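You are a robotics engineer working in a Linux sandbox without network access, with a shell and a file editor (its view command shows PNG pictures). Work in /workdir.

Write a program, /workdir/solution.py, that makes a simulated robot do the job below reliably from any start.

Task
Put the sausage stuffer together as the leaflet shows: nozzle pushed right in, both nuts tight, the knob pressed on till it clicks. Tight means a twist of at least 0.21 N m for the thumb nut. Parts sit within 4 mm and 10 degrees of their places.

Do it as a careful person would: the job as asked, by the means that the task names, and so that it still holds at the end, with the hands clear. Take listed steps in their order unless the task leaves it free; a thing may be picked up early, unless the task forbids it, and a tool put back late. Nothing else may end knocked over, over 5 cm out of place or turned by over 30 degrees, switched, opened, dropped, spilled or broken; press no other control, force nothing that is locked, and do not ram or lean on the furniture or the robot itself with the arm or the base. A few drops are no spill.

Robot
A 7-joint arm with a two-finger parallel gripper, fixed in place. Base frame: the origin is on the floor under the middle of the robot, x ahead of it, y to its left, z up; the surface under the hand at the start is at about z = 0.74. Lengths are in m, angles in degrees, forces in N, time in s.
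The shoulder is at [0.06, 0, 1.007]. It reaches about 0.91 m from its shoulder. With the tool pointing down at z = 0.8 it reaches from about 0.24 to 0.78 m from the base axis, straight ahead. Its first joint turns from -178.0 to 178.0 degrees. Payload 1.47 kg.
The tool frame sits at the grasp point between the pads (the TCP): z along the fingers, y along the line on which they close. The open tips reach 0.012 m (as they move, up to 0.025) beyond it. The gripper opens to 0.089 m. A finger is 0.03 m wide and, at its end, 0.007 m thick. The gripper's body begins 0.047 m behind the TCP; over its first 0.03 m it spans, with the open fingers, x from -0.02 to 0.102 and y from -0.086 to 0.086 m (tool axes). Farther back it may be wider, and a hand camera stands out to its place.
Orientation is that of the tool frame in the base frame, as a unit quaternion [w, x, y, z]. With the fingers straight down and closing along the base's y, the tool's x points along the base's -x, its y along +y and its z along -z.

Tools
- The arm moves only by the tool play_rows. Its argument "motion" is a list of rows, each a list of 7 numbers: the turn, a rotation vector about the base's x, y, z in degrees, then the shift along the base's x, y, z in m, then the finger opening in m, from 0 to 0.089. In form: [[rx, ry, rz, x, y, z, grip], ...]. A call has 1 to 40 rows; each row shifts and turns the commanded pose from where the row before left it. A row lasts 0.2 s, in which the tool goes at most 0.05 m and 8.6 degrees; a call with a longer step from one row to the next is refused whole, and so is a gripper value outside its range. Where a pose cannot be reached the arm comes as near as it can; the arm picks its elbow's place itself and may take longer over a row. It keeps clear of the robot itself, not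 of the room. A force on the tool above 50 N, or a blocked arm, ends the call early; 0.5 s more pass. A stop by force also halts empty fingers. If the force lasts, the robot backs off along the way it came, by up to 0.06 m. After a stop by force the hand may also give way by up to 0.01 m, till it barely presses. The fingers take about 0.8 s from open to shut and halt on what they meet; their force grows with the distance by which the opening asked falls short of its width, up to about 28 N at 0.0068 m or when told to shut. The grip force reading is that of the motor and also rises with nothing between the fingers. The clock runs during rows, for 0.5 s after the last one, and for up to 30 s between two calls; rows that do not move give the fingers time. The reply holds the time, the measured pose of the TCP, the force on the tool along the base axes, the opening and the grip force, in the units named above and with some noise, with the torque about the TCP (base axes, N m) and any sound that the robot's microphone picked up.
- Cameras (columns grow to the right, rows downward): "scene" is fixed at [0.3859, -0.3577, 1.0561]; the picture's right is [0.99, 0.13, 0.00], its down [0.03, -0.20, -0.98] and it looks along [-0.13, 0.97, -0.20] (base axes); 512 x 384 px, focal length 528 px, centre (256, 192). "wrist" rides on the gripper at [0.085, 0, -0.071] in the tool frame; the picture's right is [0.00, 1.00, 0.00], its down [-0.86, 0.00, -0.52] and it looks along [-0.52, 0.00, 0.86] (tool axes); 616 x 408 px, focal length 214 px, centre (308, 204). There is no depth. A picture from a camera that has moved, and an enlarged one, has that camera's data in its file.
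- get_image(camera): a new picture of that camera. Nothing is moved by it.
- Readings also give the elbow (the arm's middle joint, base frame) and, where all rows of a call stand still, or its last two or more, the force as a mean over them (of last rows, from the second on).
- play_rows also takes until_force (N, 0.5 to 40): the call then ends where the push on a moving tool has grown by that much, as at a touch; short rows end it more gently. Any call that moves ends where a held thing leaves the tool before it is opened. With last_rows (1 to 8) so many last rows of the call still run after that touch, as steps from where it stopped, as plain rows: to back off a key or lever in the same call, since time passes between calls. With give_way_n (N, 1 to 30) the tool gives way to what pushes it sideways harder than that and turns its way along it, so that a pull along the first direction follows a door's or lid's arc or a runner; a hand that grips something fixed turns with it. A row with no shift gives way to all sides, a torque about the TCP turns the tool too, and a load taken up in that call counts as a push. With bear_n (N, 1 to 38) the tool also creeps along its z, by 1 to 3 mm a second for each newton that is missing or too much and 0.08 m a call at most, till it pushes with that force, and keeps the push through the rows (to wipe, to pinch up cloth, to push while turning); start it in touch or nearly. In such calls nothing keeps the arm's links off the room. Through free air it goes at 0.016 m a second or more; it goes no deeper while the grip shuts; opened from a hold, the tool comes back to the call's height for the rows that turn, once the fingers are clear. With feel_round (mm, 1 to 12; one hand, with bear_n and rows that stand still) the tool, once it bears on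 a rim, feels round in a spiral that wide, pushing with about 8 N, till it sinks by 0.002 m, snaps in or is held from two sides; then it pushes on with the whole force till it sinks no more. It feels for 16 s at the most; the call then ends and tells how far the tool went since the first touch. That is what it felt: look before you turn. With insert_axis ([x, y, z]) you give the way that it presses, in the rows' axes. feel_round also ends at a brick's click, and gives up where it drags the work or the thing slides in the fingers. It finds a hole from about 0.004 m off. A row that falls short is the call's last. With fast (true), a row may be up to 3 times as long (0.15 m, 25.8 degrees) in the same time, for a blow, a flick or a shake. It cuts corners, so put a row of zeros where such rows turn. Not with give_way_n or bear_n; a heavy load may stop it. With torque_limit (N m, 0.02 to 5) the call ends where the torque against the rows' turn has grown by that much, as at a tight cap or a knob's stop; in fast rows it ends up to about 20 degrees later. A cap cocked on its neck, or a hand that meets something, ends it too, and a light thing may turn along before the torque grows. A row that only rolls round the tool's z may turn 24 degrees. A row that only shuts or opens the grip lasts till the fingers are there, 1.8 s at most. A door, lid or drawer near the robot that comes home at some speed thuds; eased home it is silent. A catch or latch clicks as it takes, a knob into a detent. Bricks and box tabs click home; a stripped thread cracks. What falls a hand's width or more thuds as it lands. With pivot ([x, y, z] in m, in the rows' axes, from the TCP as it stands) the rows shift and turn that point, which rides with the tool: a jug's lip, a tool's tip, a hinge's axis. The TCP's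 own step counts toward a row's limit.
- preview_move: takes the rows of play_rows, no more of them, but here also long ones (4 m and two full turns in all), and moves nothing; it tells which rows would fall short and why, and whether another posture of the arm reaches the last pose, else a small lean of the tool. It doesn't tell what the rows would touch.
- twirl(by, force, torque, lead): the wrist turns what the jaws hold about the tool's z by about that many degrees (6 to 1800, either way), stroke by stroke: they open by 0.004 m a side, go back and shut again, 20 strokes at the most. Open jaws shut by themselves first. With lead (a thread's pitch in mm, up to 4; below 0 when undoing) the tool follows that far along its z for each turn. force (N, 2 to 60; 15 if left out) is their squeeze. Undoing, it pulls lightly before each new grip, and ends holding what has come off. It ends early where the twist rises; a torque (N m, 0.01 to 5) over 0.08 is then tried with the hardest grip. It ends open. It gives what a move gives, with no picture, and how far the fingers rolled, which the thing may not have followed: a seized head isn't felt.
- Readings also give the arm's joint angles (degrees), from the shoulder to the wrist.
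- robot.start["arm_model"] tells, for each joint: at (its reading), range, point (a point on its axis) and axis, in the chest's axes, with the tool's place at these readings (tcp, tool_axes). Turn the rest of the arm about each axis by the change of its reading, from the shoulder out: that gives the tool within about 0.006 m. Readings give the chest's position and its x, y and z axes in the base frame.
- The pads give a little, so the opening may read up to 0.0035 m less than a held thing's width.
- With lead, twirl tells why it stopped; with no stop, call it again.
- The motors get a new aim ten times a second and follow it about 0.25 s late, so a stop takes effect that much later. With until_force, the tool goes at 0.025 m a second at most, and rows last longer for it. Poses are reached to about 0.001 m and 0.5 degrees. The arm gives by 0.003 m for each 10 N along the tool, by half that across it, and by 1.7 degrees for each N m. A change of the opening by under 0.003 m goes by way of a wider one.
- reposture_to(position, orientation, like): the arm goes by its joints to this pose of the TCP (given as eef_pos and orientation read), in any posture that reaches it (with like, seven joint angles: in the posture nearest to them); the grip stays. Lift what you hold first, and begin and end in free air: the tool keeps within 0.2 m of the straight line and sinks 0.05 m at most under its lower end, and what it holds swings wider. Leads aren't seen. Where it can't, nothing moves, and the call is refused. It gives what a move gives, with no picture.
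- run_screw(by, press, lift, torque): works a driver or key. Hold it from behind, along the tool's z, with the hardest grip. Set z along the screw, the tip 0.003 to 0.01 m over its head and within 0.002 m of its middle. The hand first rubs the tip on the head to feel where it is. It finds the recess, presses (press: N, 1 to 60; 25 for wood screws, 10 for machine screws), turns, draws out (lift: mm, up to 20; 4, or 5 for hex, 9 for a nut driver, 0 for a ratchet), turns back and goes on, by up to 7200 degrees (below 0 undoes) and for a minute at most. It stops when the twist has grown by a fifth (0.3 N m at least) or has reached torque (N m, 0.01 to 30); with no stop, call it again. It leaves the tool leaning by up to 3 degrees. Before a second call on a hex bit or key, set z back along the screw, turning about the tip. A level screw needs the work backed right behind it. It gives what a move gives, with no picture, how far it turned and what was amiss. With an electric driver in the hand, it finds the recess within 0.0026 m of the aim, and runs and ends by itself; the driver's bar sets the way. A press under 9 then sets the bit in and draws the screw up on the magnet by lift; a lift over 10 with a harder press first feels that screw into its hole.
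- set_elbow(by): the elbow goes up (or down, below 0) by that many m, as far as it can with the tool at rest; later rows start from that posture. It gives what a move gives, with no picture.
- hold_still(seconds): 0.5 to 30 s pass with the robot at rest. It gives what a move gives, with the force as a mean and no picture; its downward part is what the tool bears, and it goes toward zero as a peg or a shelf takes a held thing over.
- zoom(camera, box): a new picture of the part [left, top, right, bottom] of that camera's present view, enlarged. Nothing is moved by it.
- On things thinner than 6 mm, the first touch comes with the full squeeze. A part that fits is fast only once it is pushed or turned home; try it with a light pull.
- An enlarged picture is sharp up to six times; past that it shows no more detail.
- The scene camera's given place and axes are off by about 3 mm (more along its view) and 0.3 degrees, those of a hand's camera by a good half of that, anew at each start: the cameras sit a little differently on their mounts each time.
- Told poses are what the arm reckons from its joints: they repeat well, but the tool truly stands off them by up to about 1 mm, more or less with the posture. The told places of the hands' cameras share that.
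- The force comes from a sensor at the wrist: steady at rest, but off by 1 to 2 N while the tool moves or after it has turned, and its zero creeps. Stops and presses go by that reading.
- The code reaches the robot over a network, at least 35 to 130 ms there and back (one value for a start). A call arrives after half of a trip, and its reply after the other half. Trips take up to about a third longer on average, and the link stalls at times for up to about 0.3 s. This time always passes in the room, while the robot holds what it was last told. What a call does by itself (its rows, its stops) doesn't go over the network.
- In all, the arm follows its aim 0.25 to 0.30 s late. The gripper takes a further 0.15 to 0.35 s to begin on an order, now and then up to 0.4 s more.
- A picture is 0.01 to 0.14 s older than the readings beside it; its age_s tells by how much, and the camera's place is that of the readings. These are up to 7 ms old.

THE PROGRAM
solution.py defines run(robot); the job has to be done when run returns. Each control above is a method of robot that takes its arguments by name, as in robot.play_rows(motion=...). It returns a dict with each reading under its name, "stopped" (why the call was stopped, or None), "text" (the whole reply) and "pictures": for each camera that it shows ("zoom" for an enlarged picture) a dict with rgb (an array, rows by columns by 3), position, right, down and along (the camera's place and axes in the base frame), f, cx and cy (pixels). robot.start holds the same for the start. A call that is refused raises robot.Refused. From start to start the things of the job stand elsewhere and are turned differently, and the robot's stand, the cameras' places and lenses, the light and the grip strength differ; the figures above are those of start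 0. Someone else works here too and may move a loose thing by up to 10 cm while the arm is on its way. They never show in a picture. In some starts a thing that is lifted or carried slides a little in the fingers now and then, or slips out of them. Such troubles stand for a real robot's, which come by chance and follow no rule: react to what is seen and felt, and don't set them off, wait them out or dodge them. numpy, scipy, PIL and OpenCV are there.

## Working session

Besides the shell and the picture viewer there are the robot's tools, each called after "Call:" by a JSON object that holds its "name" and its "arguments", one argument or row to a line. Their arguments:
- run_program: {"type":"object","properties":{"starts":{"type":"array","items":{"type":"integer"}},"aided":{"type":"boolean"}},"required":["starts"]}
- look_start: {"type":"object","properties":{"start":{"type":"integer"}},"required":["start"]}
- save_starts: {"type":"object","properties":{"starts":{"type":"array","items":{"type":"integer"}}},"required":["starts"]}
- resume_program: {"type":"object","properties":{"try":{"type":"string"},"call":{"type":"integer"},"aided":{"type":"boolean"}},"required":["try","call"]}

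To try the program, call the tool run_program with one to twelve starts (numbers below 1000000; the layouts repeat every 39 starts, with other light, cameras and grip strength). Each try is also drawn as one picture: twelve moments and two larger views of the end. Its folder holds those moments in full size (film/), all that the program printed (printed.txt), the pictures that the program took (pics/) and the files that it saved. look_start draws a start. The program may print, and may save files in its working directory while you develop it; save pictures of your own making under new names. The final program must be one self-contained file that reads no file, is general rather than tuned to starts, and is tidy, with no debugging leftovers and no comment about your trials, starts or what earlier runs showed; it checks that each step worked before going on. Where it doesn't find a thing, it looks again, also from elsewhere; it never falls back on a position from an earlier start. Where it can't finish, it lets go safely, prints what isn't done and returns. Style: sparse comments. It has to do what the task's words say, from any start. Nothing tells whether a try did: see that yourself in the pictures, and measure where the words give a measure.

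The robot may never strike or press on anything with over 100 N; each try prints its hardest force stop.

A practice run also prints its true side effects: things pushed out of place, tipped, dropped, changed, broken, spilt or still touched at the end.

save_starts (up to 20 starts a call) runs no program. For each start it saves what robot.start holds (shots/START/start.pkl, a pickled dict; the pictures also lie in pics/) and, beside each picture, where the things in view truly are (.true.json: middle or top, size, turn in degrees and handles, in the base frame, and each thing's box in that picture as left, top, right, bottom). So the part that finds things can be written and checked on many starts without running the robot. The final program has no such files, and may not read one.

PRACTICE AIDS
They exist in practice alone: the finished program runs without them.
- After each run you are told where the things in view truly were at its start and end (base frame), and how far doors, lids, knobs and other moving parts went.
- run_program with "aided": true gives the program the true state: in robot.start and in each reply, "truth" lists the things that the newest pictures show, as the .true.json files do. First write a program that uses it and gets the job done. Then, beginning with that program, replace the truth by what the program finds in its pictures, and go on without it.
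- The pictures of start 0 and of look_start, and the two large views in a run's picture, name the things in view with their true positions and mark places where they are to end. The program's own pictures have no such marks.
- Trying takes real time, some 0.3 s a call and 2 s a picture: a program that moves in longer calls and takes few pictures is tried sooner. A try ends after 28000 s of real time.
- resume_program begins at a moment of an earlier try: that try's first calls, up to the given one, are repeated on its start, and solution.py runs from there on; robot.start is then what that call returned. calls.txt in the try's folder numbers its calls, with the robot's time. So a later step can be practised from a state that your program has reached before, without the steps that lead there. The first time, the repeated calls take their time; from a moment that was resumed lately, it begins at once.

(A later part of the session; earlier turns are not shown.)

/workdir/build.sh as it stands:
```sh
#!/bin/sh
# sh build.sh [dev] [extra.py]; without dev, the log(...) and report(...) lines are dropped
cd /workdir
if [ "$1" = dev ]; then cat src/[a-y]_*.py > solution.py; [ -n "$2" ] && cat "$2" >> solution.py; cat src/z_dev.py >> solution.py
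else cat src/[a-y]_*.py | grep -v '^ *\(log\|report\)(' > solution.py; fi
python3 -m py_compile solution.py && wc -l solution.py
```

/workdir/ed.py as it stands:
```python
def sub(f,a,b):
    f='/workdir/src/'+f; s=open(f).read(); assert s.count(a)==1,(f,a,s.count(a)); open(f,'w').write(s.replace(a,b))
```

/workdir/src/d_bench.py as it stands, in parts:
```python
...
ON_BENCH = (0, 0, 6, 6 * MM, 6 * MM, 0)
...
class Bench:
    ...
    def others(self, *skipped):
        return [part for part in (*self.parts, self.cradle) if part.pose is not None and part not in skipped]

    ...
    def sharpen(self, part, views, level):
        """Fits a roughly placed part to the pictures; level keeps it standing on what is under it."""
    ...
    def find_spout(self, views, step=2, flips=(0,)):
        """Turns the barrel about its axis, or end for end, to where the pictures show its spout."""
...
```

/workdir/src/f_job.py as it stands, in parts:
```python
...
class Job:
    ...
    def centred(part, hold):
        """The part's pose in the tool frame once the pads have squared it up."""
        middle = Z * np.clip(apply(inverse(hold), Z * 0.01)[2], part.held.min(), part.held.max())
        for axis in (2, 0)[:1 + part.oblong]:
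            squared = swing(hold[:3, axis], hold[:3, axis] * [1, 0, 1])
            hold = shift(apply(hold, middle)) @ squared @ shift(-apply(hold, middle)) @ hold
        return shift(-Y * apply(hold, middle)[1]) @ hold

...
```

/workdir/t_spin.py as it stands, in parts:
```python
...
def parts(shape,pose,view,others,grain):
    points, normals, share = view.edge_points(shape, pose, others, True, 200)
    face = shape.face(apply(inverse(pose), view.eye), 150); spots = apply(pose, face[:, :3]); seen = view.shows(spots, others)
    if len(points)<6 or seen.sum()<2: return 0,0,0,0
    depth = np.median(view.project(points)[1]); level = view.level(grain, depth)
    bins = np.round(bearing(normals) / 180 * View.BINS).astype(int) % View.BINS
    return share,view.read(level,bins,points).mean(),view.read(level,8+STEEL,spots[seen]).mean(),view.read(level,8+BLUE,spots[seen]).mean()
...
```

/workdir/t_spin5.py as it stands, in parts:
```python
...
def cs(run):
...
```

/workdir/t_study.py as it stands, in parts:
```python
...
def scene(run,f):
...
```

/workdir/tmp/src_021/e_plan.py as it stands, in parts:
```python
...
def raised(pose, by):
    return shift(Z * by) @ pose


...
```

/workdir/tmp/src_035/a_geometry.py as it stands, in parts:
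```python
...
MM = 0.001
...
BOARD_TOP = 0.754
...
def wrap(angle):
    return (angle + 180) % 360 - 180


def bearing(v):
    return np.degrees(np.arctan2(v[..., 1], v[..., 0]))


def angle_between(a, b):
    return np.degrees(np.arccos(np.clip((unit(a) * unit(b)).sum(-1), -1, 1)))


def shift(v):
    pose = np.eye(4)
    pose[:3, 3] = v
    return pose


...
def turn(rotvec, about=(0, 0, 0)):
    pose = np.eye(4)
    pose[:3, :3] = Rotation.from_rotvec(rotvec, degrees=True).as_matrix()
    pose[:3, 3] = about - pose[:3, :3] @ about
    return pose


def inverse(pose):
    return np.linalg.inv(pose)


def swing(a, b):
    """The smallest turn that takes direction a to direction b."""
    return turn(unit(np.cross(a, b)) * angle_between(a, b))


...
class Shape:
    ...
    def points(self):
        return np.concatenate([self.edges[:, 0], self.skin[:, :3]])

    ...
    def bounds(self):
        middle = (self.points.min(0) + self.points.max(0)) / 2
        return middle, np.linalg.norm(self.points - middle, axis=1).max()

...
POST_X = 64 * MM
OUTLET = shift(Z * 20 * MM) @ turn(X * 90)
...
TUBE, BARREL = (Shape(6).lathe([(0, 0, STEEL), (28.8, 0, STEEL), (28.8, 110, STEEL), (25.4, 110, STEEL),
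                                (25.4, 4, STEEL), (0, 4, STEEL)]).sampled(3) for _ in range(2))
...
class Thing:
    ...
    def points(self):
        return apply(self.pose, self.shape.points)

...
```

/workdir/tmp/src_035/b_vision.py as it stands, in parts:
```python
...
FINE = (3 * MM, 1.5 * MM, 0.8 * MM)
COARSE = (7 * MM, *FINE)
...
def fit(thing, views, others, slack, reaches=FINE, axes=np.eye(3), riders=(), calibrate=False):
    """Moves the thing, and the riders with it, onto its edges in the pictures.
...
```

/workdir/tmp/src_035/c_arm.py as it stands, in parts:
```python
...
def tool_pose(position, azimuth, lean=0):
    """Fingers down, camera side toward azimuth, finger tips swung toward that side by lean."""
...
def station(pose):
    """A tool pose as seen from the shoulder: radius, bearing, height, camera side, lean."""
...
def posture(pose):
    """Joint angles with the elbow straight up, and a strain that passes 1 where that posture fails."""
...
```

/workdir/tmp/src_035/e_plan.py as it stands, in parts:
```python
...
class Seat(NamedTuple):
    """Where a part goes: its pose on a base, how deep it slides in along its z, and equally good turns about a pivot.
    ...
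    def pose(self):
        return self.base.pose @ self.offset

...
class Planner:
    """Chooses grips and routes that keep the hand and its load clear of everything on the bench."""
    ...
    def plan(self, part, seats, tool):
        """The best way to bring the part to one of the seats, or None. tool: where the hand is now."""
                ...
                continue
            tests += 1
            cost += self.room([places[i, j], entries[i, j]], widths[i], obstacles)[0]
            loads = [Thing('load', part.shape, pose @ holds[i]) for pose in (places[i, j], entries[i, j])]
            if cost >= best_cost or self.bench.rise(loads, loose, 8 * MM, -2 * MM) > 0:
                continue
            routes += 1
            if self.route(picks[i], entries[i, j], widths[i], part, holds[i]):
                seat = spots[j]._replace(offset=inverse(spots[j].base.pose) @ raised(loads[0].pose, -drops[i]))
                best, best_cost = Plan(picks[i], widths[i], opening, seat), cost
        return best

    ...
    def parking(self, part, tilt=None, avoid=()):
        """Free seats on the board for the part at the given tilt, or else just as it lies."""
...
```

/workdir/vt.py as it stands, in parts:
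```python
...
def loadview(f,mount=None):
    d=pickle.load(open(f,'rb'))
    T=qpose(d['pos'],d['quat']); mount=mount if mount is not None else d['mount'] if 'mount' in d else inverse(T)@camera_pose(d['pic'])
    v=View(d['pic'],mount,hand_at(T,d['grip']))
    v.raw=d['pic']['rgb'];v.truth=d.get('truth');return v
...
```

```bash
cd /workdir; export OMP_NUM_THREADS=1 PYTHONPATH=.:$PYTHONPATH; python3 - <<'E'
from ed import sub
sub('e_plan.py', """                seat = spots[j]._replace(offset=inverse(spots[j].base.pose) @ raised(loads[0].pose, -drops[i]))
""","""                pose = raised(loads[0].pose, -drops[i])
                if not spots[j].makeshift:
                    pose[:3, :3] = swing(pose[:3, 2], targets[j, :3, 2])[:3, :3] @ pose[:3, :3]
                seat = spots[j]._replace(offset=inverse(spots[j].base.pose) @ pose)
""")
E
cat > t_spin7.py <<'E'
from t_spin5 import *
def one(c):
    kind,run,fs,yaw,old=c; b,tr=scene(run,fs[-1]); vs=[loadview(f) for f in fs]; p=b.barrel
    t=tr['stuffer barrel']; p.pose=shift(t['centre'])@turn(Z*yaw)@shift(-BARREL.bounds[0])
    b.sharpen(p,vs[:2],True); e=lambda: wrap(bearing(p.pose[:3,0])-yaw); out=[e()]
    fit(p,vs[2:],b.others(p),ON_BENCH,COARSE); out.append(e())
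    b.find_spout(vs); out.append(e()); s=p.pose
    fit(p,vs[2:],b.others(p),ON_BENCH,FINE[1:]); out.append(e())
    p.pose=s; fit(p,vs,b.others(p),ON_BENCH,FINE[1:]); out.append(e())
    fit(p,vs[2:],b.others(p),(0,0,0,.003,.003,0),FINE[1:]); out.append(e())
    return out
if __name__=='__main__':
    C=[c for r in sorted(glob.glob('runs/029_*')+glob.glob('runs/03[01235]_*')) for c in cs(r) if c[0]=='R']
    with mp.Pool(2) as pool: R=np.array(pool.map(one,C,1))
    print(len(C),'rms',np.sqrt((R**2).mean(0)).round(2),'max',abs(R).max(0).round(1),'>2.5:',(abs(R)>2.5).sum(0))
    for c,r in zip(C,R):
        if abs(r[2:]).max()>2.5: print(c[1],r.round(1))
E
time python3 t_spin7.py
```

```text
76 rms [3.85 5.08 0.87 0.86 0.68 0.68] max [23.9 31.2  6.6  6.8  5.2  5.2] >2.5: [2 5 1 1 1 1]
runs/035_start143 [ 0.2 -0.6 -6.6 -6.8 -5.2 -5.2]
real	0m51.360s
user	1m30.569s
sys	0m1.784s
```

```bash
cd /workdir; export OMP_NUM_THREADS=1 PYTHONPATH=.:$PYTHONPATH; cat > tmp/t6.py <<'E'
from t_study import *
run='runs/035_start150'; fs=sorted(glob.glob(run+'/v*.pkl'))
b,tr=scene(run,fs[8]); P=Planner(b); tool=tool_pose(np.array([0.3,0.4,1.0]),45)
fr=b.frame; rng=np.random.default_rng(0)
spot=b.piston.pose[:3,3].copy(); spot[2]=BOARD_TOP+0.004; keep={p:p.pose for p in b.parts}
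for part,seat,tilts in ((b.barrel,Seat(fr,shift(Z*14*MM),14*MM,(0,)),(0,5,7)),(b.piston,Seat(fr,shift(Z*18*MM),106*MM),(0,6,25)),
        (b.crossbar,Seat(fr,shift(Z*125*MM),60*MM,(0,180)),(0,6,12)),(b.nuts[0],Seat(fr,shift([POST_X,0,146*MM]),7*MM),(0,7,47,90)),
        (b.nozzle,Seat(fr,shift(Z*14*MM)@OUTLET@shift(Z*33.5*MM),18*MM,(0,)),(90,94)),(b.knob,None,(57,90,180))):
    for tilt in tilts:
        for p in b.parts[1:]: p.pose=None
        R=turn(Z*rng.uniform(0,360))@turn(X*tilt)@turn(Z*rng.uniform(0,360)*(not part.oblong))
        part.pose=shift(spot)@R; part.pose[2,3]+=BOARD_TOP-part.points[:,2].min()
        seats=[seat] if seat else P.parking(part,90 if tilt==180 else 0)
        pl=P.plan(part,seats,tool)
        if pl is None: print(part.name,tilt,'none'); continue
        hold=Job.centred(part,inverse(pl.pick)@part.pose); place=pl.seat.pose@inverse(hold)
        print(part.name,tilt,'seat tilt %.2f'%angle_between(pl.seat.pose[:3,2],Z),'off',np.round((pl.seat.pose-seats[0].pose)[:3,3]*1000,1) if seat else '','tool roll %.2f'%np.degrees(np.arcsin(place[2,1])),'lean %.1f'%station(place)[4],'strain %.2f'%posture(place)[1])
E
python3 tmp/t6.py
```

```text
barrel 0 seat tilt 0.00 off [0. 0. 0.] tool roll -0.00 lean -0.0 strain 0.00
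barrel 5 seat tilt 0.00 off [0. 0. 0.] tool roll 0.00 lean 3.6 strain 0.00
barrel 7 seat tilt 0.00 off [0. 0. 0.] tool roll 0.00 lean -6.5 strain 0.00
piston 0 seat tilt 0.00 off [0. 0. 0.] tool roll -0.00 lean 0.0 strain 0.00
piston 6 seat tilt 0.00 off [0. 0. 0.] tool roll 0.00 lean 1.5 strain 0.00
piston 25 seat tilt 0.00 off [0. 0. 0.] tool roll -0.00 lean -5.0 strain 0.00
crossbar 0 seat tilt 0.00 off [0. 0. 0.] tool roll -0.00 lean 0.0 strain 0.00
crossbar 6 seat tilt 0.00 off [0. 0. 0.] tool roll 0.00 lean 0.0 strain 0.00
crossbar 12 seat tilt 0.00 off [0. 0. 0.] tool roll 0.00 lean -0.0 strain 0.00
first nut 0 seat tilt 0.00 off [0. 0. 0.] tool roll -0.00 lean -0.0 strain 0.00
first nut 7 seat tilt 0.00 off [0. 0. 0.] tool roll -0.00 lean -0.6 strain 0.00
first nut 47 seat tilt 0.00 off [0. 0. 0.] tool roll -0.00 lean -37.0 strain 0.00
first nut 90 seat tilt 0.00 off [0. 0. 0.] tool roll 0.00 lean 60.0 strain 0.00
nozzle 90 seat tilt 90.00 off [0. 0. 0.] tool roll 0.00 lean 0.0 strain 0.00
nozzle 94 seat tilt 90.00 off [0. 0. 0.] tool roll 0.00 lean -4.0 strain 0.00
knob 57 seat tilt 0.00 off  tool roll -0.00 lean -47.0 strain 0.00
knob 90 seat tilt 0.00 off  tool roll -0.00 lean 45.0 strain 0.00
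knob 180 seat tilt 90.00 off  tool roll 0.00 lean -30.0 strain 0.00
```

```bash
cd /workdir; sh build.sh; awk 'length>120' solution.py | wc -l; cp solution.py tmp/final_036.py; cp -r src tmp/src_036
```

```text
1896 solution.py
0
```

Call:
{"name": "run_program", "arguments": {
  "starts": [38,196,197,198,199,200,201,202,203,204,205,206]
}}

```text
start 38: the program ran to its end; ended at 990 s after 259 calls; force stops 0; side effects: none; picture: runs/036_start38/film.png
truly, at the start (base frame, m): stuffer barrel middle [0.311, 0.106, 0.809], turned 72.0 degrees; stuffer nozzle middle [0.436, 0.31, 0.771], turned -90.0 degrees; stuffer piston middle [0.509, -0.163, 0.837], turned -168.0 degrees; stuffer crossbar middle [0.462, -0.325, 0.76], turned -116.0 degrees; stop ring middle [0.435, 0.231, 0.763], turned 5.0 degrees; thumb nut middle [0.388, -0.066, 0.763], turned 105.0 degrees; thumb nut middle [0.335, -0.155, 0.763], turned 11.0 degrees; palm knob middle [0.314, -0.29, 0.771], turned 132.0 degrees; stuffer frame middle [0.48, 0.04, 0.83], turned -90.0 degrees; long blue board middle [0.45, 0.04, 0.756], turned -90.0 degrees
truly, at the end (base frame, m): stuffer barrel middle [0.469, 0.04, 0.823], turned -89.0 degrees; stuffer nozzle middle [0.403, 0.039, 0.784], turned -88.0 degrees; stuffer piston middle [0.481, 0.04, 0.856], turned -137.0 degrees; stuffer crossbar middle [0.481, 0.04, 0.885], turned -90.0 degrees; stop ring middle [0.481, 0.04, 0.901], turned -25.0 degrees; thumb nut middle [0.48, -0.024, 0.901], turned 94.0 degrees; thumb nut middle [0.48, 0.104, 0.901], turned 38.0 degrees; palm knob middle [0.481, 0.04, 0.943], turned -173.0 degrees; stuffer frame middle [0.48, 0.04, 0.83], turned -90.0 degrees; long blue board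 middle [0.45, 0.04, 0.756], turned -90.0 degrees; sausage stuffer leaflet middle [0.727, 0.035, 0.873], turned -91.0 degrees
trying again: the barrel could not be taken where it lay
The stuffer is put together.

start 196: the program ran to its end; ended at 883 s after 263 calls; force stops 0; side effects: none; picture: runs/036_start196/film.png
truly, at the start (base frame, m): stuffer barrel middle [0.31, 0.241, 0.809], turned 145.0 degrees; stuffer nozzle middle [0.436, 0.36, 0.771], turned -90.0 degrees; stuffer piston middle [0.372, 0.113, 0.837], turned 61.0 degrees; stuffer crossbar middle [0.535, -0.161, 0.76], turned 132.0 degrees; stop ring middle [0.28, 0.089, 0.749], turned 159.0 degrees; thumb nut middle [0.416, -0.033, 0.763], turned -112.0 degrees; thumb nut middle [0.377, -0.092, 0.763], turned 38.0 degrees; palm knob middle [0.316, -0.261, 0.771], turned 83.0 degrees; stuffer frame middle [0.48, 0.09, 0.83], turned -90.0 degrees; long blue board middle [0.45, 0.09, 0.756], turned -90.0 degrees; sausage stuffer leaflet middle [0.727, 0.074, 0.873], turned -89.0 degrees
truly, at the end (base frame, m): stuffer barrel middle [0.468, 0.09, 0.823], turned -89.0 degrees; stuffer nozzle middle [0.403, 0.089, 0.784], turned -88.0 degrees; stuffer piston middle [0.48, 0.09, 0.856], turned 61.0 degrees; stuffer crossbar middle [0.48, 0.091, 0.885], turned 90.0 degrees; stop ring middle [0.48, 0.09, 0.901], turned 159.0 degrees; thumb nut middle [0.48, 0.154, 0.901], turned -106.0 degrees; thumb nut middle [0.48, 0.026, 0.901], turned 26.0 degrees; palm knob middle [0.48, 0.09, 0.943], turned 133.0 degrees; stuffer frame middle [0.48, 0.09, 0.83], turned -90.0 degrees; long blue board middle [0.45, 0.09, 0.756], turned -90.0 degrees; sausage stuffer leaflet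 middle [0.727, 0.074, 0.873], turned -89.0 degrees
The stuffer is put together.

start 197: the program ran to its end; ended at 836 s after 239 calls; force stops 0; side effects: none; picture: runs/036_start197/film.png
truly, at the start (base frame, m): stuffer barrel middle [0.364, 0.25, 0.809], turned -61.0 degrees; stuffer nozzle middle [0.436, 0.46, 0.771], turned -90.0 degrees; stuffer piston middle [0.341, 0.121, 0.837], turned 174.0 degrees; stuffer crossbar middle [0.53, 0.016, 0.76], turned 154.0 degrees; stop ring middle [0.354, 0.326, 0.763], turned -158.0 degrees; thumb nut middle [0.403, 0.066, 0.763], turned -151.0 degrees; thumb nut middle [0.311, -0.009, 0.763], turned 56.0 degrees; palm knob middle [0.348, -0.118, 0.771], turned -175.0 degrees; stuffer frame middle [0.48, 0.19, 0.83], turned -90.0 degrees; long blue board middle [0.45, 0.19, 0.756], turned -90.0 degrees
truly, at the end (base frame, m): stuffer barrel middle [0.468, 0.19, 0.823], turned -90.0 degrees; stuffer nozzle middle [0.402, 0.19, 0.784], turned -89.0 degrees; stuffer piston middle [0.48, 0.189, 0.856], turned 174.0 degrees; stuffer crossbar middle [0.48, 0.189, 0.885], turned -90.0 degrees; stop ring middle [0.479, 0.189, 0.901], turned 171.0 degrees; thumb nut middle [0.48, 0.254, 0.901], turned -145.0 degrees; thumb nut middle [0.48, 0.126, 0.901], turned 43.0 degrees; palm knob middle [0.48, 0.189, 0.943], turned -132.0 degrees; stuffer frame middle [0.48, 0.19, 0.83], turned -90.0 degrees; long blue board middle [0.45, 0.19, 0.756], turned -90.0 degrees; sausage stuffer leaflet middle [0.72, 0.19, 0.873], turned -90.0 degrees
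The stuffer is put together.

start 198: the program ran to its end; ended at 951 s after 282 calls; force stops 0; side effects: none; picture: runs/036_start198/film.png
truly, at the start (base frame, m): stuffer barrel middle [0.258, 0.671, 0.809], turned 76.0 degrees; stuffer nozzle middle [0.16, 0.739, 0.771], turned -45.0 degrees; stuffer piston middle [0.595, 0.26, 0.837], turned -133.0 degrees; stuffer crossbar middle [0.584, 0.447, 0.76], turned -154.0 degrees; stop ring middle [0.398, 0.367, 0.763], turned -92.0 degrees; thumb nut middle [0.404, 0.287, 0.754], turned 119.0 degrees; thumb nut middle [0.508, 0.359, 0.763], turned 121.0 degrees; palm knob middle [0.488, 0.231, 0.771], turned -67.0 degrees
truly, at the end (base frame, m): stuffer barrel middle [0.374, 0.572, 0.823], turned -45.0 degrees; stuffer nozzle middle [0.327, 0.525, 0.784], turned -44.0 degrees; stuffer piston middle [0.383, 0.58, 0.856], turned -104.0 degrees; stuffer crossbar middle [0.382, 0.58, 0.885], turned -45.0 degrees; stop ring middle [0.383, 0.58, 0.901], turned -63.0 degrees; thumb nut middle [0.337, 0.625, 0.901], turned 105.0 degrees; thumb nut middle [0.427, 0.534, 0.901], turned 113.0 degrees; palm knob middle [0.383, 0.58, 0.943], turned -66.0 degrees; stuffer frame middle [0.382, 0.58, 0.83], turned -45.0 degrees; long blue board middle [0.361, 0.559, 0.756], turned -45.0 degrees; sausage stuffer leaflet middle [0.551, 0.749, 0.873], turned -45.0 degrees
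The stuffer is put together.

start 199: the program ran to its end; ended at 840 s after 253 calls; force stops 0; side effects: none; picture: runs/036_start199/film.png
truly, at the start (base frame, m): stuffer barrel middle [0.275, 0.678, 0.809], turned -20.0 degrees; stuffer nozzle middle [0.124, 0.704, 0.771], turned -45.0 degrees; stuffer piston middle [0.219, 0.503, 0.837], turned -100.0 degrees; stuffer crossbar middle [0.569, 0.262, 0.76], turned -10.0 degrees; stop ring middle [0.322, 0.412, 0.763], turned -102.0 degrees; thumb nut middle [0.36, 0.325, 0.763], turned 81.0 degrees; thumb nut middle [0.431, 0.34, 0.763], turned 31.0 degrees; palm knob middle [0.447, 0.24, 0.771], turned 28.0 degrees; stuffer frame middle [0.346, 0.544, 0.83], turned -45.0 degrees; long blue board middle [0.325, 0.523, 0.756], turned -45.0 degrees
truly, at the end (base frame, m): stuffer barrel middle [0.338, 0.537, 0.823], turned -45.0 degrees; stuffer nozzle middle [0.291, 0.49, 0.784], turned -44.0 degrees; stuffer piston middle [0.346, 0.545, 0.856], turned -114.0 degrees; stuffer crossbar middle [0.347, 0.545, 0.885], turned -45.0 degrees; stop ring middle [0.347, 0.545, 0.901], turned -72.0 degrees; thumb nut middle [0.392, 0.499, 0.901], turned 76.0 degrees; thumb nut middle [0.301, 0.59, 0.901], turned 31.0 degrees; palm knob middle [0.346, 0.545, 0.943], turned 57.0 degrees; stuffer frame middle [0.346, 0.544, 0.83], turned -45.0 degrees; long blue board middle [0.325, 0.523, 0.756], turned -45.0 degrees; sausage stuffer leaflet middle [0.516, 0.714, 0.873], turned -45.0 degrees
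The stuffer is put together.

start 200: the program ran to its end; ended at 831 s after 232 calls; force stops 0; side effects: none; picture: runs/036_start200/film.png
truly, at the start (base frame, m): stuffer barrel middle [0.674, 0.235, 0.809], turned -65.0 degrees; stuffer nozzle middle [0.586, 0.36, 0.771], turned -90.0 degrees; stuffer piston middle [0.467, 0.187, 0.837], turned -66.0 degrees; stuffer crossbar middle [0.666, -0.2, 0.76], turned 140.0 degrees; stop ring middle [0.476, -0.016, 0.763], turned -10.0 degrees; thumb nut middle [0.562, -0.04, 0.763], turned -143.0 degrees; thumb nut middle [0.504, -0.168, 0.763], turned 0.0 degrees; palm knob middle [0.485, -0.274, 0.771], turned -113.0 degrees; long blue board middle [0.6, 0.09, 0.756], turned -90.0 degrees; stuffer frame middle [0.63, 0.09, 0.83], turned -90.0 degrees
truly, at the end (base frame, m): stuffer barrel middle [0.618, 0.091, 0.823], turned -90.0 degrees; stuffer nozzle middle [0.553, 0.091, 0.784], turned -89.0 degrees; stuffer piston middle [0.63, 0.09, 0.856], turned -81.0 degrees; stuffer crossbar middle [0.631, 0.091, 0.885], turned 90.0 degrees; stop ring middle [0.63, 0.091, 0.901], turned 5.0 degrees; thumb nut middle [0.63, 0.026, 0.901], turned -59.0 degrees; thumb nut middle [0.63, 0.154, 0.901], turned 29.0 degrees; palm knob middle [0.63, 0.09, 0.943], turned -69.0 degrees; stuffer frame middle [0.63, 0.09, 0.83], turned -90.0 degrees; long blue board middle [0.6, 0.09, 0.756], turned -90.0 degrees; sausage stuffer leaflet middle [0.876, 0.074, 0.873], turned -88.0 degrees
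The stuffer is put together.

start 201: the program ran to its end; ended at 842 s after 242 calls; force stops 0; side effects: none; picture: runs/036_start201/film.png
truly, at the start (base frame, m): stuffer barrel middle [0.113, 0.461, 0.809], turned 66.0 degrees; stuffer nozzle middle [0.124, 0.634, 0.771], turned -45.0 degrees; stuffer piston middle [0.608, 0.369, 0.837], turned -12.0 degrees; stuffer crossbar middle [0.554, 0.256, 0.76], turned 145.0 degrees; stop ring middle [0.238, 0.467, 0.763], turned 30.0 degrees; thumb nut middle [0.338, 0.276, 0.763], turned 10.0 degrees; thumb nut middle [0.405, 0.248, 0.763], turned -64.0 degrees; palm knob middle [0.493, 0.114, 0.771], turned -89.0 degrees; stuffer frame middle [0.346, 0.474, 0.83], turned -45.0 degrees; long blue board middle [0.325, 0.453, 0.756], turned -45.0 degrees; sausage stuffer leaflet middle [0.516, 0.643, 0.873], turned -45.0 degrees
truly, at the end (base frame, m): stuffer barrel middle [0.339, 0.465, 0.823], turned -45.0 degrees; stuffer nozzle middle [0.292, 0.419, 0.784], turned -44.0 degrees; stuffer piston middle [0.347, 0.473, 0.856], turned 18.0 degrees; stuffer crossbar middle [0.347, 0.473, 0.885], turned 135.0 degrees; stop ring middle [0.347, 0.473, 0.901], turned -61.0 degrees; thumb nut middle [0.301, 0.519, 0.901], turned 0.0 degrees; thumb nut middle [0.392, 0.428, 0.901], turned -71.0 degrees; palm knob middle [0.347, 0.473, 0.943], turned -46.0 degrees; stuffer frame middle [0.346, 0.474, 0.83], turned -45.0 degrees; long blue board middle [0.325, 0.453, 0.756], turned -45.0 degrees; sausage stuffer leaflet middle [0.516, 0.643, 0.873], turned -45.0 degrees
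The stuffer is put together.

start 202: the program ran to its end; ended at 1089 s after 336 calls; force stops 0; side effects: none; picture: runs/036_start202/film.png
truly, at the start (base frame, m): stuffer barrel middle [0.137, 0.397, 0.809], turned 17.0 degrees; stuffer nozzle middle [0.054, 0.634, 0.771], turned -45.0 degrees; stuffer piston middle [0.258, 0.258, 0.837], turned 113.0 degrees; stuffer crossbar middle [0.513, 0.18, 0.76], turned 35.0 degrees; stop ring middle [0.293, 0.614, 0.763], turned 37.0 degrees; thumb nut middle [0.26, 0.358, 0.763], turned -123.0 degrees; thumb nut middle [0.325, 0.218, 0.763], turned 72.0 degrees; palm knob middle [0.358, 0.151, 0.771], turned -106.0 degrees
truly, at the end (base frame, m): stuffer barrel middle [0.268, 0.466, 0.823], turned -45.0 degrees; stuffer nozzle middle [0.221, 0.419, 0.784], turned -44.0 degrees; stuffer piston middle [0.277, 0.473, 0.856], turned 58.0 degrees; stuffer crossbar middle [0.277, 0.473, 0.885], turned 135.0 degrees; stop ring middle [0.277, 0.473, 0.901], turned -23.0 degrees; thumb nut middle [0.321, 0.428, 0.901], turned -116.0 degrees; thumb nut middle [0.231, 0.519, 0.901], turned 75.0 degrees; palm knob middle [0.277, 0.473, 0.943], turned -66.0 degrees; stuffer frame middle [0.276, 0.474, 0.83], turned -45.0 degrees; long blue board middle [0.255, 0.453, 0.756], turned -45.0 degrees; sausage stuffer leaflet middle [0.478, 0.623, 0.873], turned -47.0 degrees
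trying again: the part slipped out of the fingers
trying again: the crossbar does not go in
The stuffer is put together.

start 203: the program ran to its end; ended at 918 s after 267 calls; force stops 0; side effects: none; picture: runs/036_start203/film.png
truly, at the start (base frame, m): stuffer barrel middle [0.132, 0.625, 0.809], turned 47.0 degrees; stuffer nozzle middle [0.018, 0.669, 0.771], turned -45.0 degrees; stuffer piston middle [0.423, 0.167, 0.837], turned 49.0 degrees; stuffer crossbar middle [0.398, 0.364, 0.76], turned 135.0 degrees; stop ring middle [0.209, 0.289, 0.763], turned 46.0 degrees; thumb nut middle [0.265, 0.305, 0.763], turned 70.0 degrees; thumb nut middle [0.314, 0.182, 0.763], turned 165.0 degrees; palm knob middle [0.37, 0.213, 0.771], turned 0.0 degrees; stuffer frame middle [0.24, 0.509, 0.83], turned -45.0 degrees; long blue board middle [0.219, 0.488, 0.756], turned -45.0 degrees
truly, at the end (base frame, m): stuffer barrel middle [0.232, 0.501, 0.823], turned -45.0 degrees; stuffer nozzle middle [0.186, 0.454, 0.784], turned -44.0 degrees; stuffer piston middle [0.241, 0.509, 0.856], turned 93.0 degrees; stuffer crossbar middle [0.241, 0.509, 0.885], turned 135.0 degrees; stop ring middle [0.241, 0.51, 0.901], turned 47.0 degrees; thumb nut middle [0.286, 0.463, 0.901], turned 67.0 degrees; thumb nut middle [0.195, 0.554, 0.901], turned -176.0 degrees; palm knob middle [0.241, 0.509, 0.943], turned 30.0 degrees; stuffer frame middle [0.241, 0.509, 0.83], turned -45.0 degrees; long blue board middle [0.219, 0.488, 0.756], turned -45.0 degrees; sausage stuffer leaflet middle [0.445, 0.647, 0.873], turned -45.0 degrees
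trying again: the barrel is not where it was
The stuffer is put together.

start 204: the program ran to its end; ended at 925 s after 290 calls; force stops 0; side effects: none; picture: runs/036_start204/film.png
truly, at the start (base frame, m): stuffer barrel middle [0.24, 0.572, 0.809], turned -20.0 degrees; stuffer nozzle middle [0.089, 0.598, 0.771], turned -45.0 degrees; stuffer piston middle [0.206, 0.308, 0.837], turned -148.0 degrees; stuffer crossbar middle [0.474, 0.332, 0.76], turned 76.0 degrees; stop ring middle [0.245, 0.35, 0.763], turned 147.0 degrees; thumb nut middle [0.26, 0.247, 0.763], turned 176.0 degrees; thumb nut middle [0.359, 0.226, 0.763], turned -3.0 degrees; palm knob middle [0.411, 0.093, 0.771], turned -50.0 degrees; stuffer frame middle [0.311, 0.438, 0.83], turned -45.0 degrees; long blue board middle [0.29, 0.417, 0.756], turned -45.0 degrees
truly, at the end (base frame, m): stuffer barrel middle [0.303, 0.43, 0.823], turned -45.0 degrees; stuffer nozzle middle [0.257, 0.383, 0.784], turned -43.0 degrees; stuffer piston middle [0.311, 0.439, 0.856], turned -148.0 degrees; stuffer crossbar middle [0.312, 0.438, 0.885], turned 135.0 degrees; stop ring middle [0.311, 0.439, 0.901], turned 101.0 degrees; thumb nut middle [0.356, 0.393, 0.901], turned -160.0 degrees; thumb nut middle [0.266, 0.484, 0.901], turned -7.0 degrees; palm knob middle [0.311, 0.439, 0.943], turned -12.0 degrees; stuffer frame middle [0.311, 0.438, 0.83], turned -45.0 degrees; long blue board middle [0.29, 0.417, 0.756], turned -45.0 degrees; sausage stuffer leaflet middle [0.481, 0.608, 0.873], turned -45.0 degrees
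The stuffer is put together.

start 205: the program ran to its end; ended at 821 s after 229 calls; force stops 0; side effects: none; picture: runs/036_start205/film.png
truly, at the start (base frame, m): stuffer barrel middle [0.524, 0.285, 0.809], turned -65.0 degrees; stuffer nozzle middle [0.436, 0.41, 0.771], turned -90.0 degrees; stuffer piston middle [0.463, -0.059, 0.837], turned -82.0 degrees; stuffer crossbar middle [0.315, -0.047, 0.76], turned -80.0 degrees; stop ring middle [0.585, 0.18, 0.763], turned -155.0 degrees; thumb nut middle [0.39, -0.01, 0.763], turned -90.0 degrees; thumb nut middle [0.404, -0.055, 0.763], turned -80.0 degrees; palm knob middle [0.414, -0.147, 0.771], turned -108.0 degrees; stuffer frame middle [0.48, 0.14, 0.83], turned -90.0 degrees; long blue board middle [0.45, 0.14, 0.756], turned -90.0 degrees; sausage stuffer leaflet middle [0.72, 0.127, 0.873], turned -90.0 degrees
truly, at the end (base frame, m): stuffer barrel middle [0.468, 0.14, 0.823], turned -89.0 degrees; stuffer nozzle middle [0.403, 0.139, 0.784], turned -88.0 degrees; stuffer piston middle [0.48, 0.14, 0.856], turned -52.0 degrees; stuffer crossbar middle [0.479, 0.14, 0.885], turned -90.0 degrees; stop ring middle [0.48, 0.14, 0.901], turned -142.0 degrees; thumb nut middle [0.48, 0.204, 0.901], turned -80.0 degrees; thumb nut middle [0.48, 0.076, 0.901], turned -45.0 degrees; palm knob middle [0.48, 0.14, 0.943], turned -78.0 degrees; stuffer frame middle [0.48, 0.14, 0.83], turned -90.0 degrees; long blue board middle [0.45, 0.14, 0.756], turned -90.0 degrees; sausage stuffer leaflet middle [0.72, 0.127, 0.873], turned -90.0 degrees
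The stuffer is put together.

start 206: the program ran to its end; ended at 842 s after 236 calls; force stops 0; side effects: none; picture: runs/036_start206/film.png
truly, at the start (base frame, m): stuffer barrel middle [0.295, 0.167, 0.809], turned -85.0 degrees; stuffer nozzle middle [0.386, 0.36, 0.771], turned -90.0 degrees; stuffer piston middle [0.454, -0.067, 0.837], turned -170.0 degrees; stuffer crossbar middle [0.453, -0.225, 0.76], turned 150.0 degrees; stop ring middle [0.253, 0.028, 0.763], turned 90.0 degrees; thumb nut middle [0.3, -0.092, 0.763], turned 107.0 degrees; thumb nut middle [0.32, -0.161, 0.763], turned 6.0 degrees; palm knob middle [0.298, -0.252, 0.771], turned 30.0 degrees; stuffer frame middle [0.43, 0.09, 0.83], turned -90.0 degrees; long blue board middle [0.4, 0.09, 0.756], turned -90.0 degrees; sausage stuffer leaflet middle [0.68, 0.078, 0.873], turned -91.0 degrees
truly, at the end (base frame, m): stuffer barrel middle [0.418, 0.091, 0.823], turned -92.0 degrees; stuffer nozzle middle [0.352, 0.093, 0.784], turned -91.0 degrees; stuffer piston middle [0.429, 0.09, 0.856], turned -143.0 degrees; stuffer crossbar middle [0.43, 0.09, 0.885], turned -91.0 degrees; stop ring middle [0.429, 0.09, 0.901], turned 87.0 degrees; thumb nut middle [0.43, 0.154, 0.901], turned 131.0 degrees; thumb nut middle [0.43, 0.026, 0.901], turned 12.0 degrees; palm knob middle [0.429, 0.09, 0.943], turned 88.0 degrees; stuffer frame middle [0.43, 0.09, 0.83], turned -90.0 degrees; long blue board middle [0.4, 0.09, 0.756], turned -90.0 degrees; sausage stuffer leaflet middle [0.68, 0.078, 0.873], turned -91.0 degrees
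The stuffer is put together.
```

View /workdir/runs/036_start202/film.png

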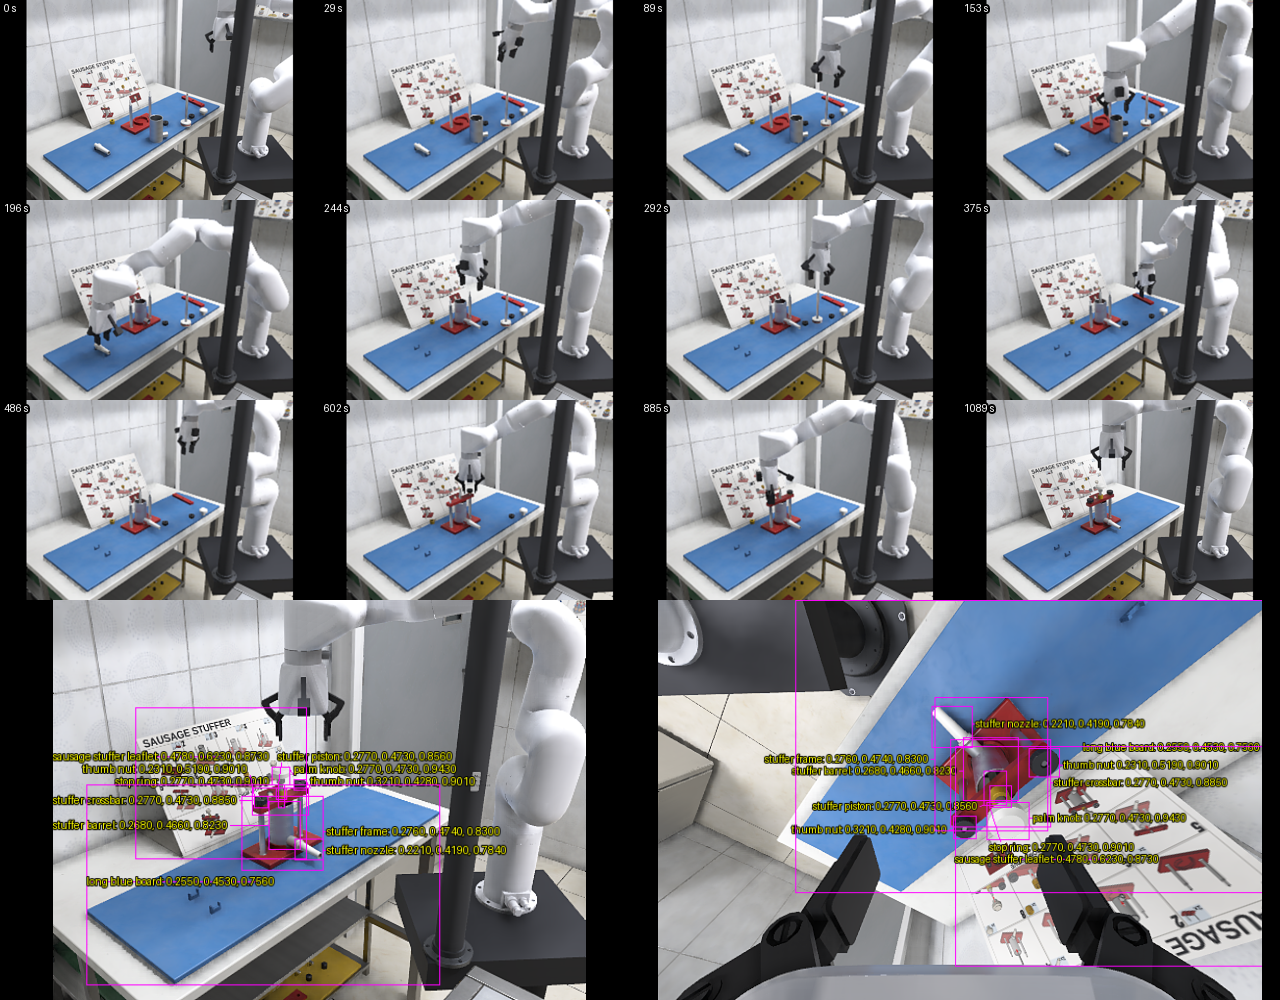

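```bash
cd /workdir; cmp solution.py runs/036_start202/solution.py && echo same; grep -h "screw_on" runs/035_start150/log.txt | grep -i "twist\|torque" | cut -c1-420; grep -h "heard" runs/035_start150/log.txt | cut -c1-220; for r in runs/035_*; do echo -n "$(grep -c 'rose to the torque' $r/log.txt)/$(grep -c 'heard:.*\(snap\|click\)' $r/log.txt)/$(grep -c 'crack' $r/log.txt) "; done; echo; grep -n "^import\|^from\|print(" solution.py; grep -ni "debug\|trial\|start [0-9]\|todo" solution.py
```

```text
same
  #139 screw_on<attempt t=471/866 p=[0.3914, 0.4286, 0.9209] F=[-1.7, -0.9, 0.2] g=0.045 q=[31, 17, 24, 104, -8, 60, 0] the twist at the wrist rose to the torque asked for fingers rolled: 993.0 strokes: 8 stopped: the twist at the wrist rose to the torque asked for
  #176 screw_on<attempt t=677/1149 p=[0.3015, 0.519, 0.92] F=[-2.5, -1.5, 0.6] g=0.045 q=[77, 23, -14, 95, 6, 63, 78] the twist at the wrist rose to the torque asked for fingers rolled: 955.0 strokes: 7 stopped: the twist at the wrist rose to the torque asked for
  #220 feel<slide_in<insert t=769/1264 p=[0.3458, 0.4738, 0.9524] F=[-0.1, -0.6, 3.2] g=0.0412 q=[75, 17, -18, 98, 6, 65, -4]  heard: snap
2/1/0 2/1/0 2/1/0 2/1/0 2/1/0 2/1/0 2/1/0 2/1/0 2/0/0 2/1/0 2/1/0 2/1/0 
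6:import re
7:from contextlib import suppress
8:from functools import cached_property, lru_cache
9:from itertools import islice, product
10:from typing import NamedTuple
12:import cv2
13:import numpy as np
14:from scipy.spatial.transform import Rotation
1637:        self.imprint = Imprint(part, self.look_at_load(), self.bench.others(part))
1740:            print(f'letting go: {jam}')
1880:                print(f'trying again: {upset}')
1893:        print('The stuffer is put together.')
1895:        print(f'Stopped: {reason}. Not done: ' + ', '.join(step[0] for step in steps))
```

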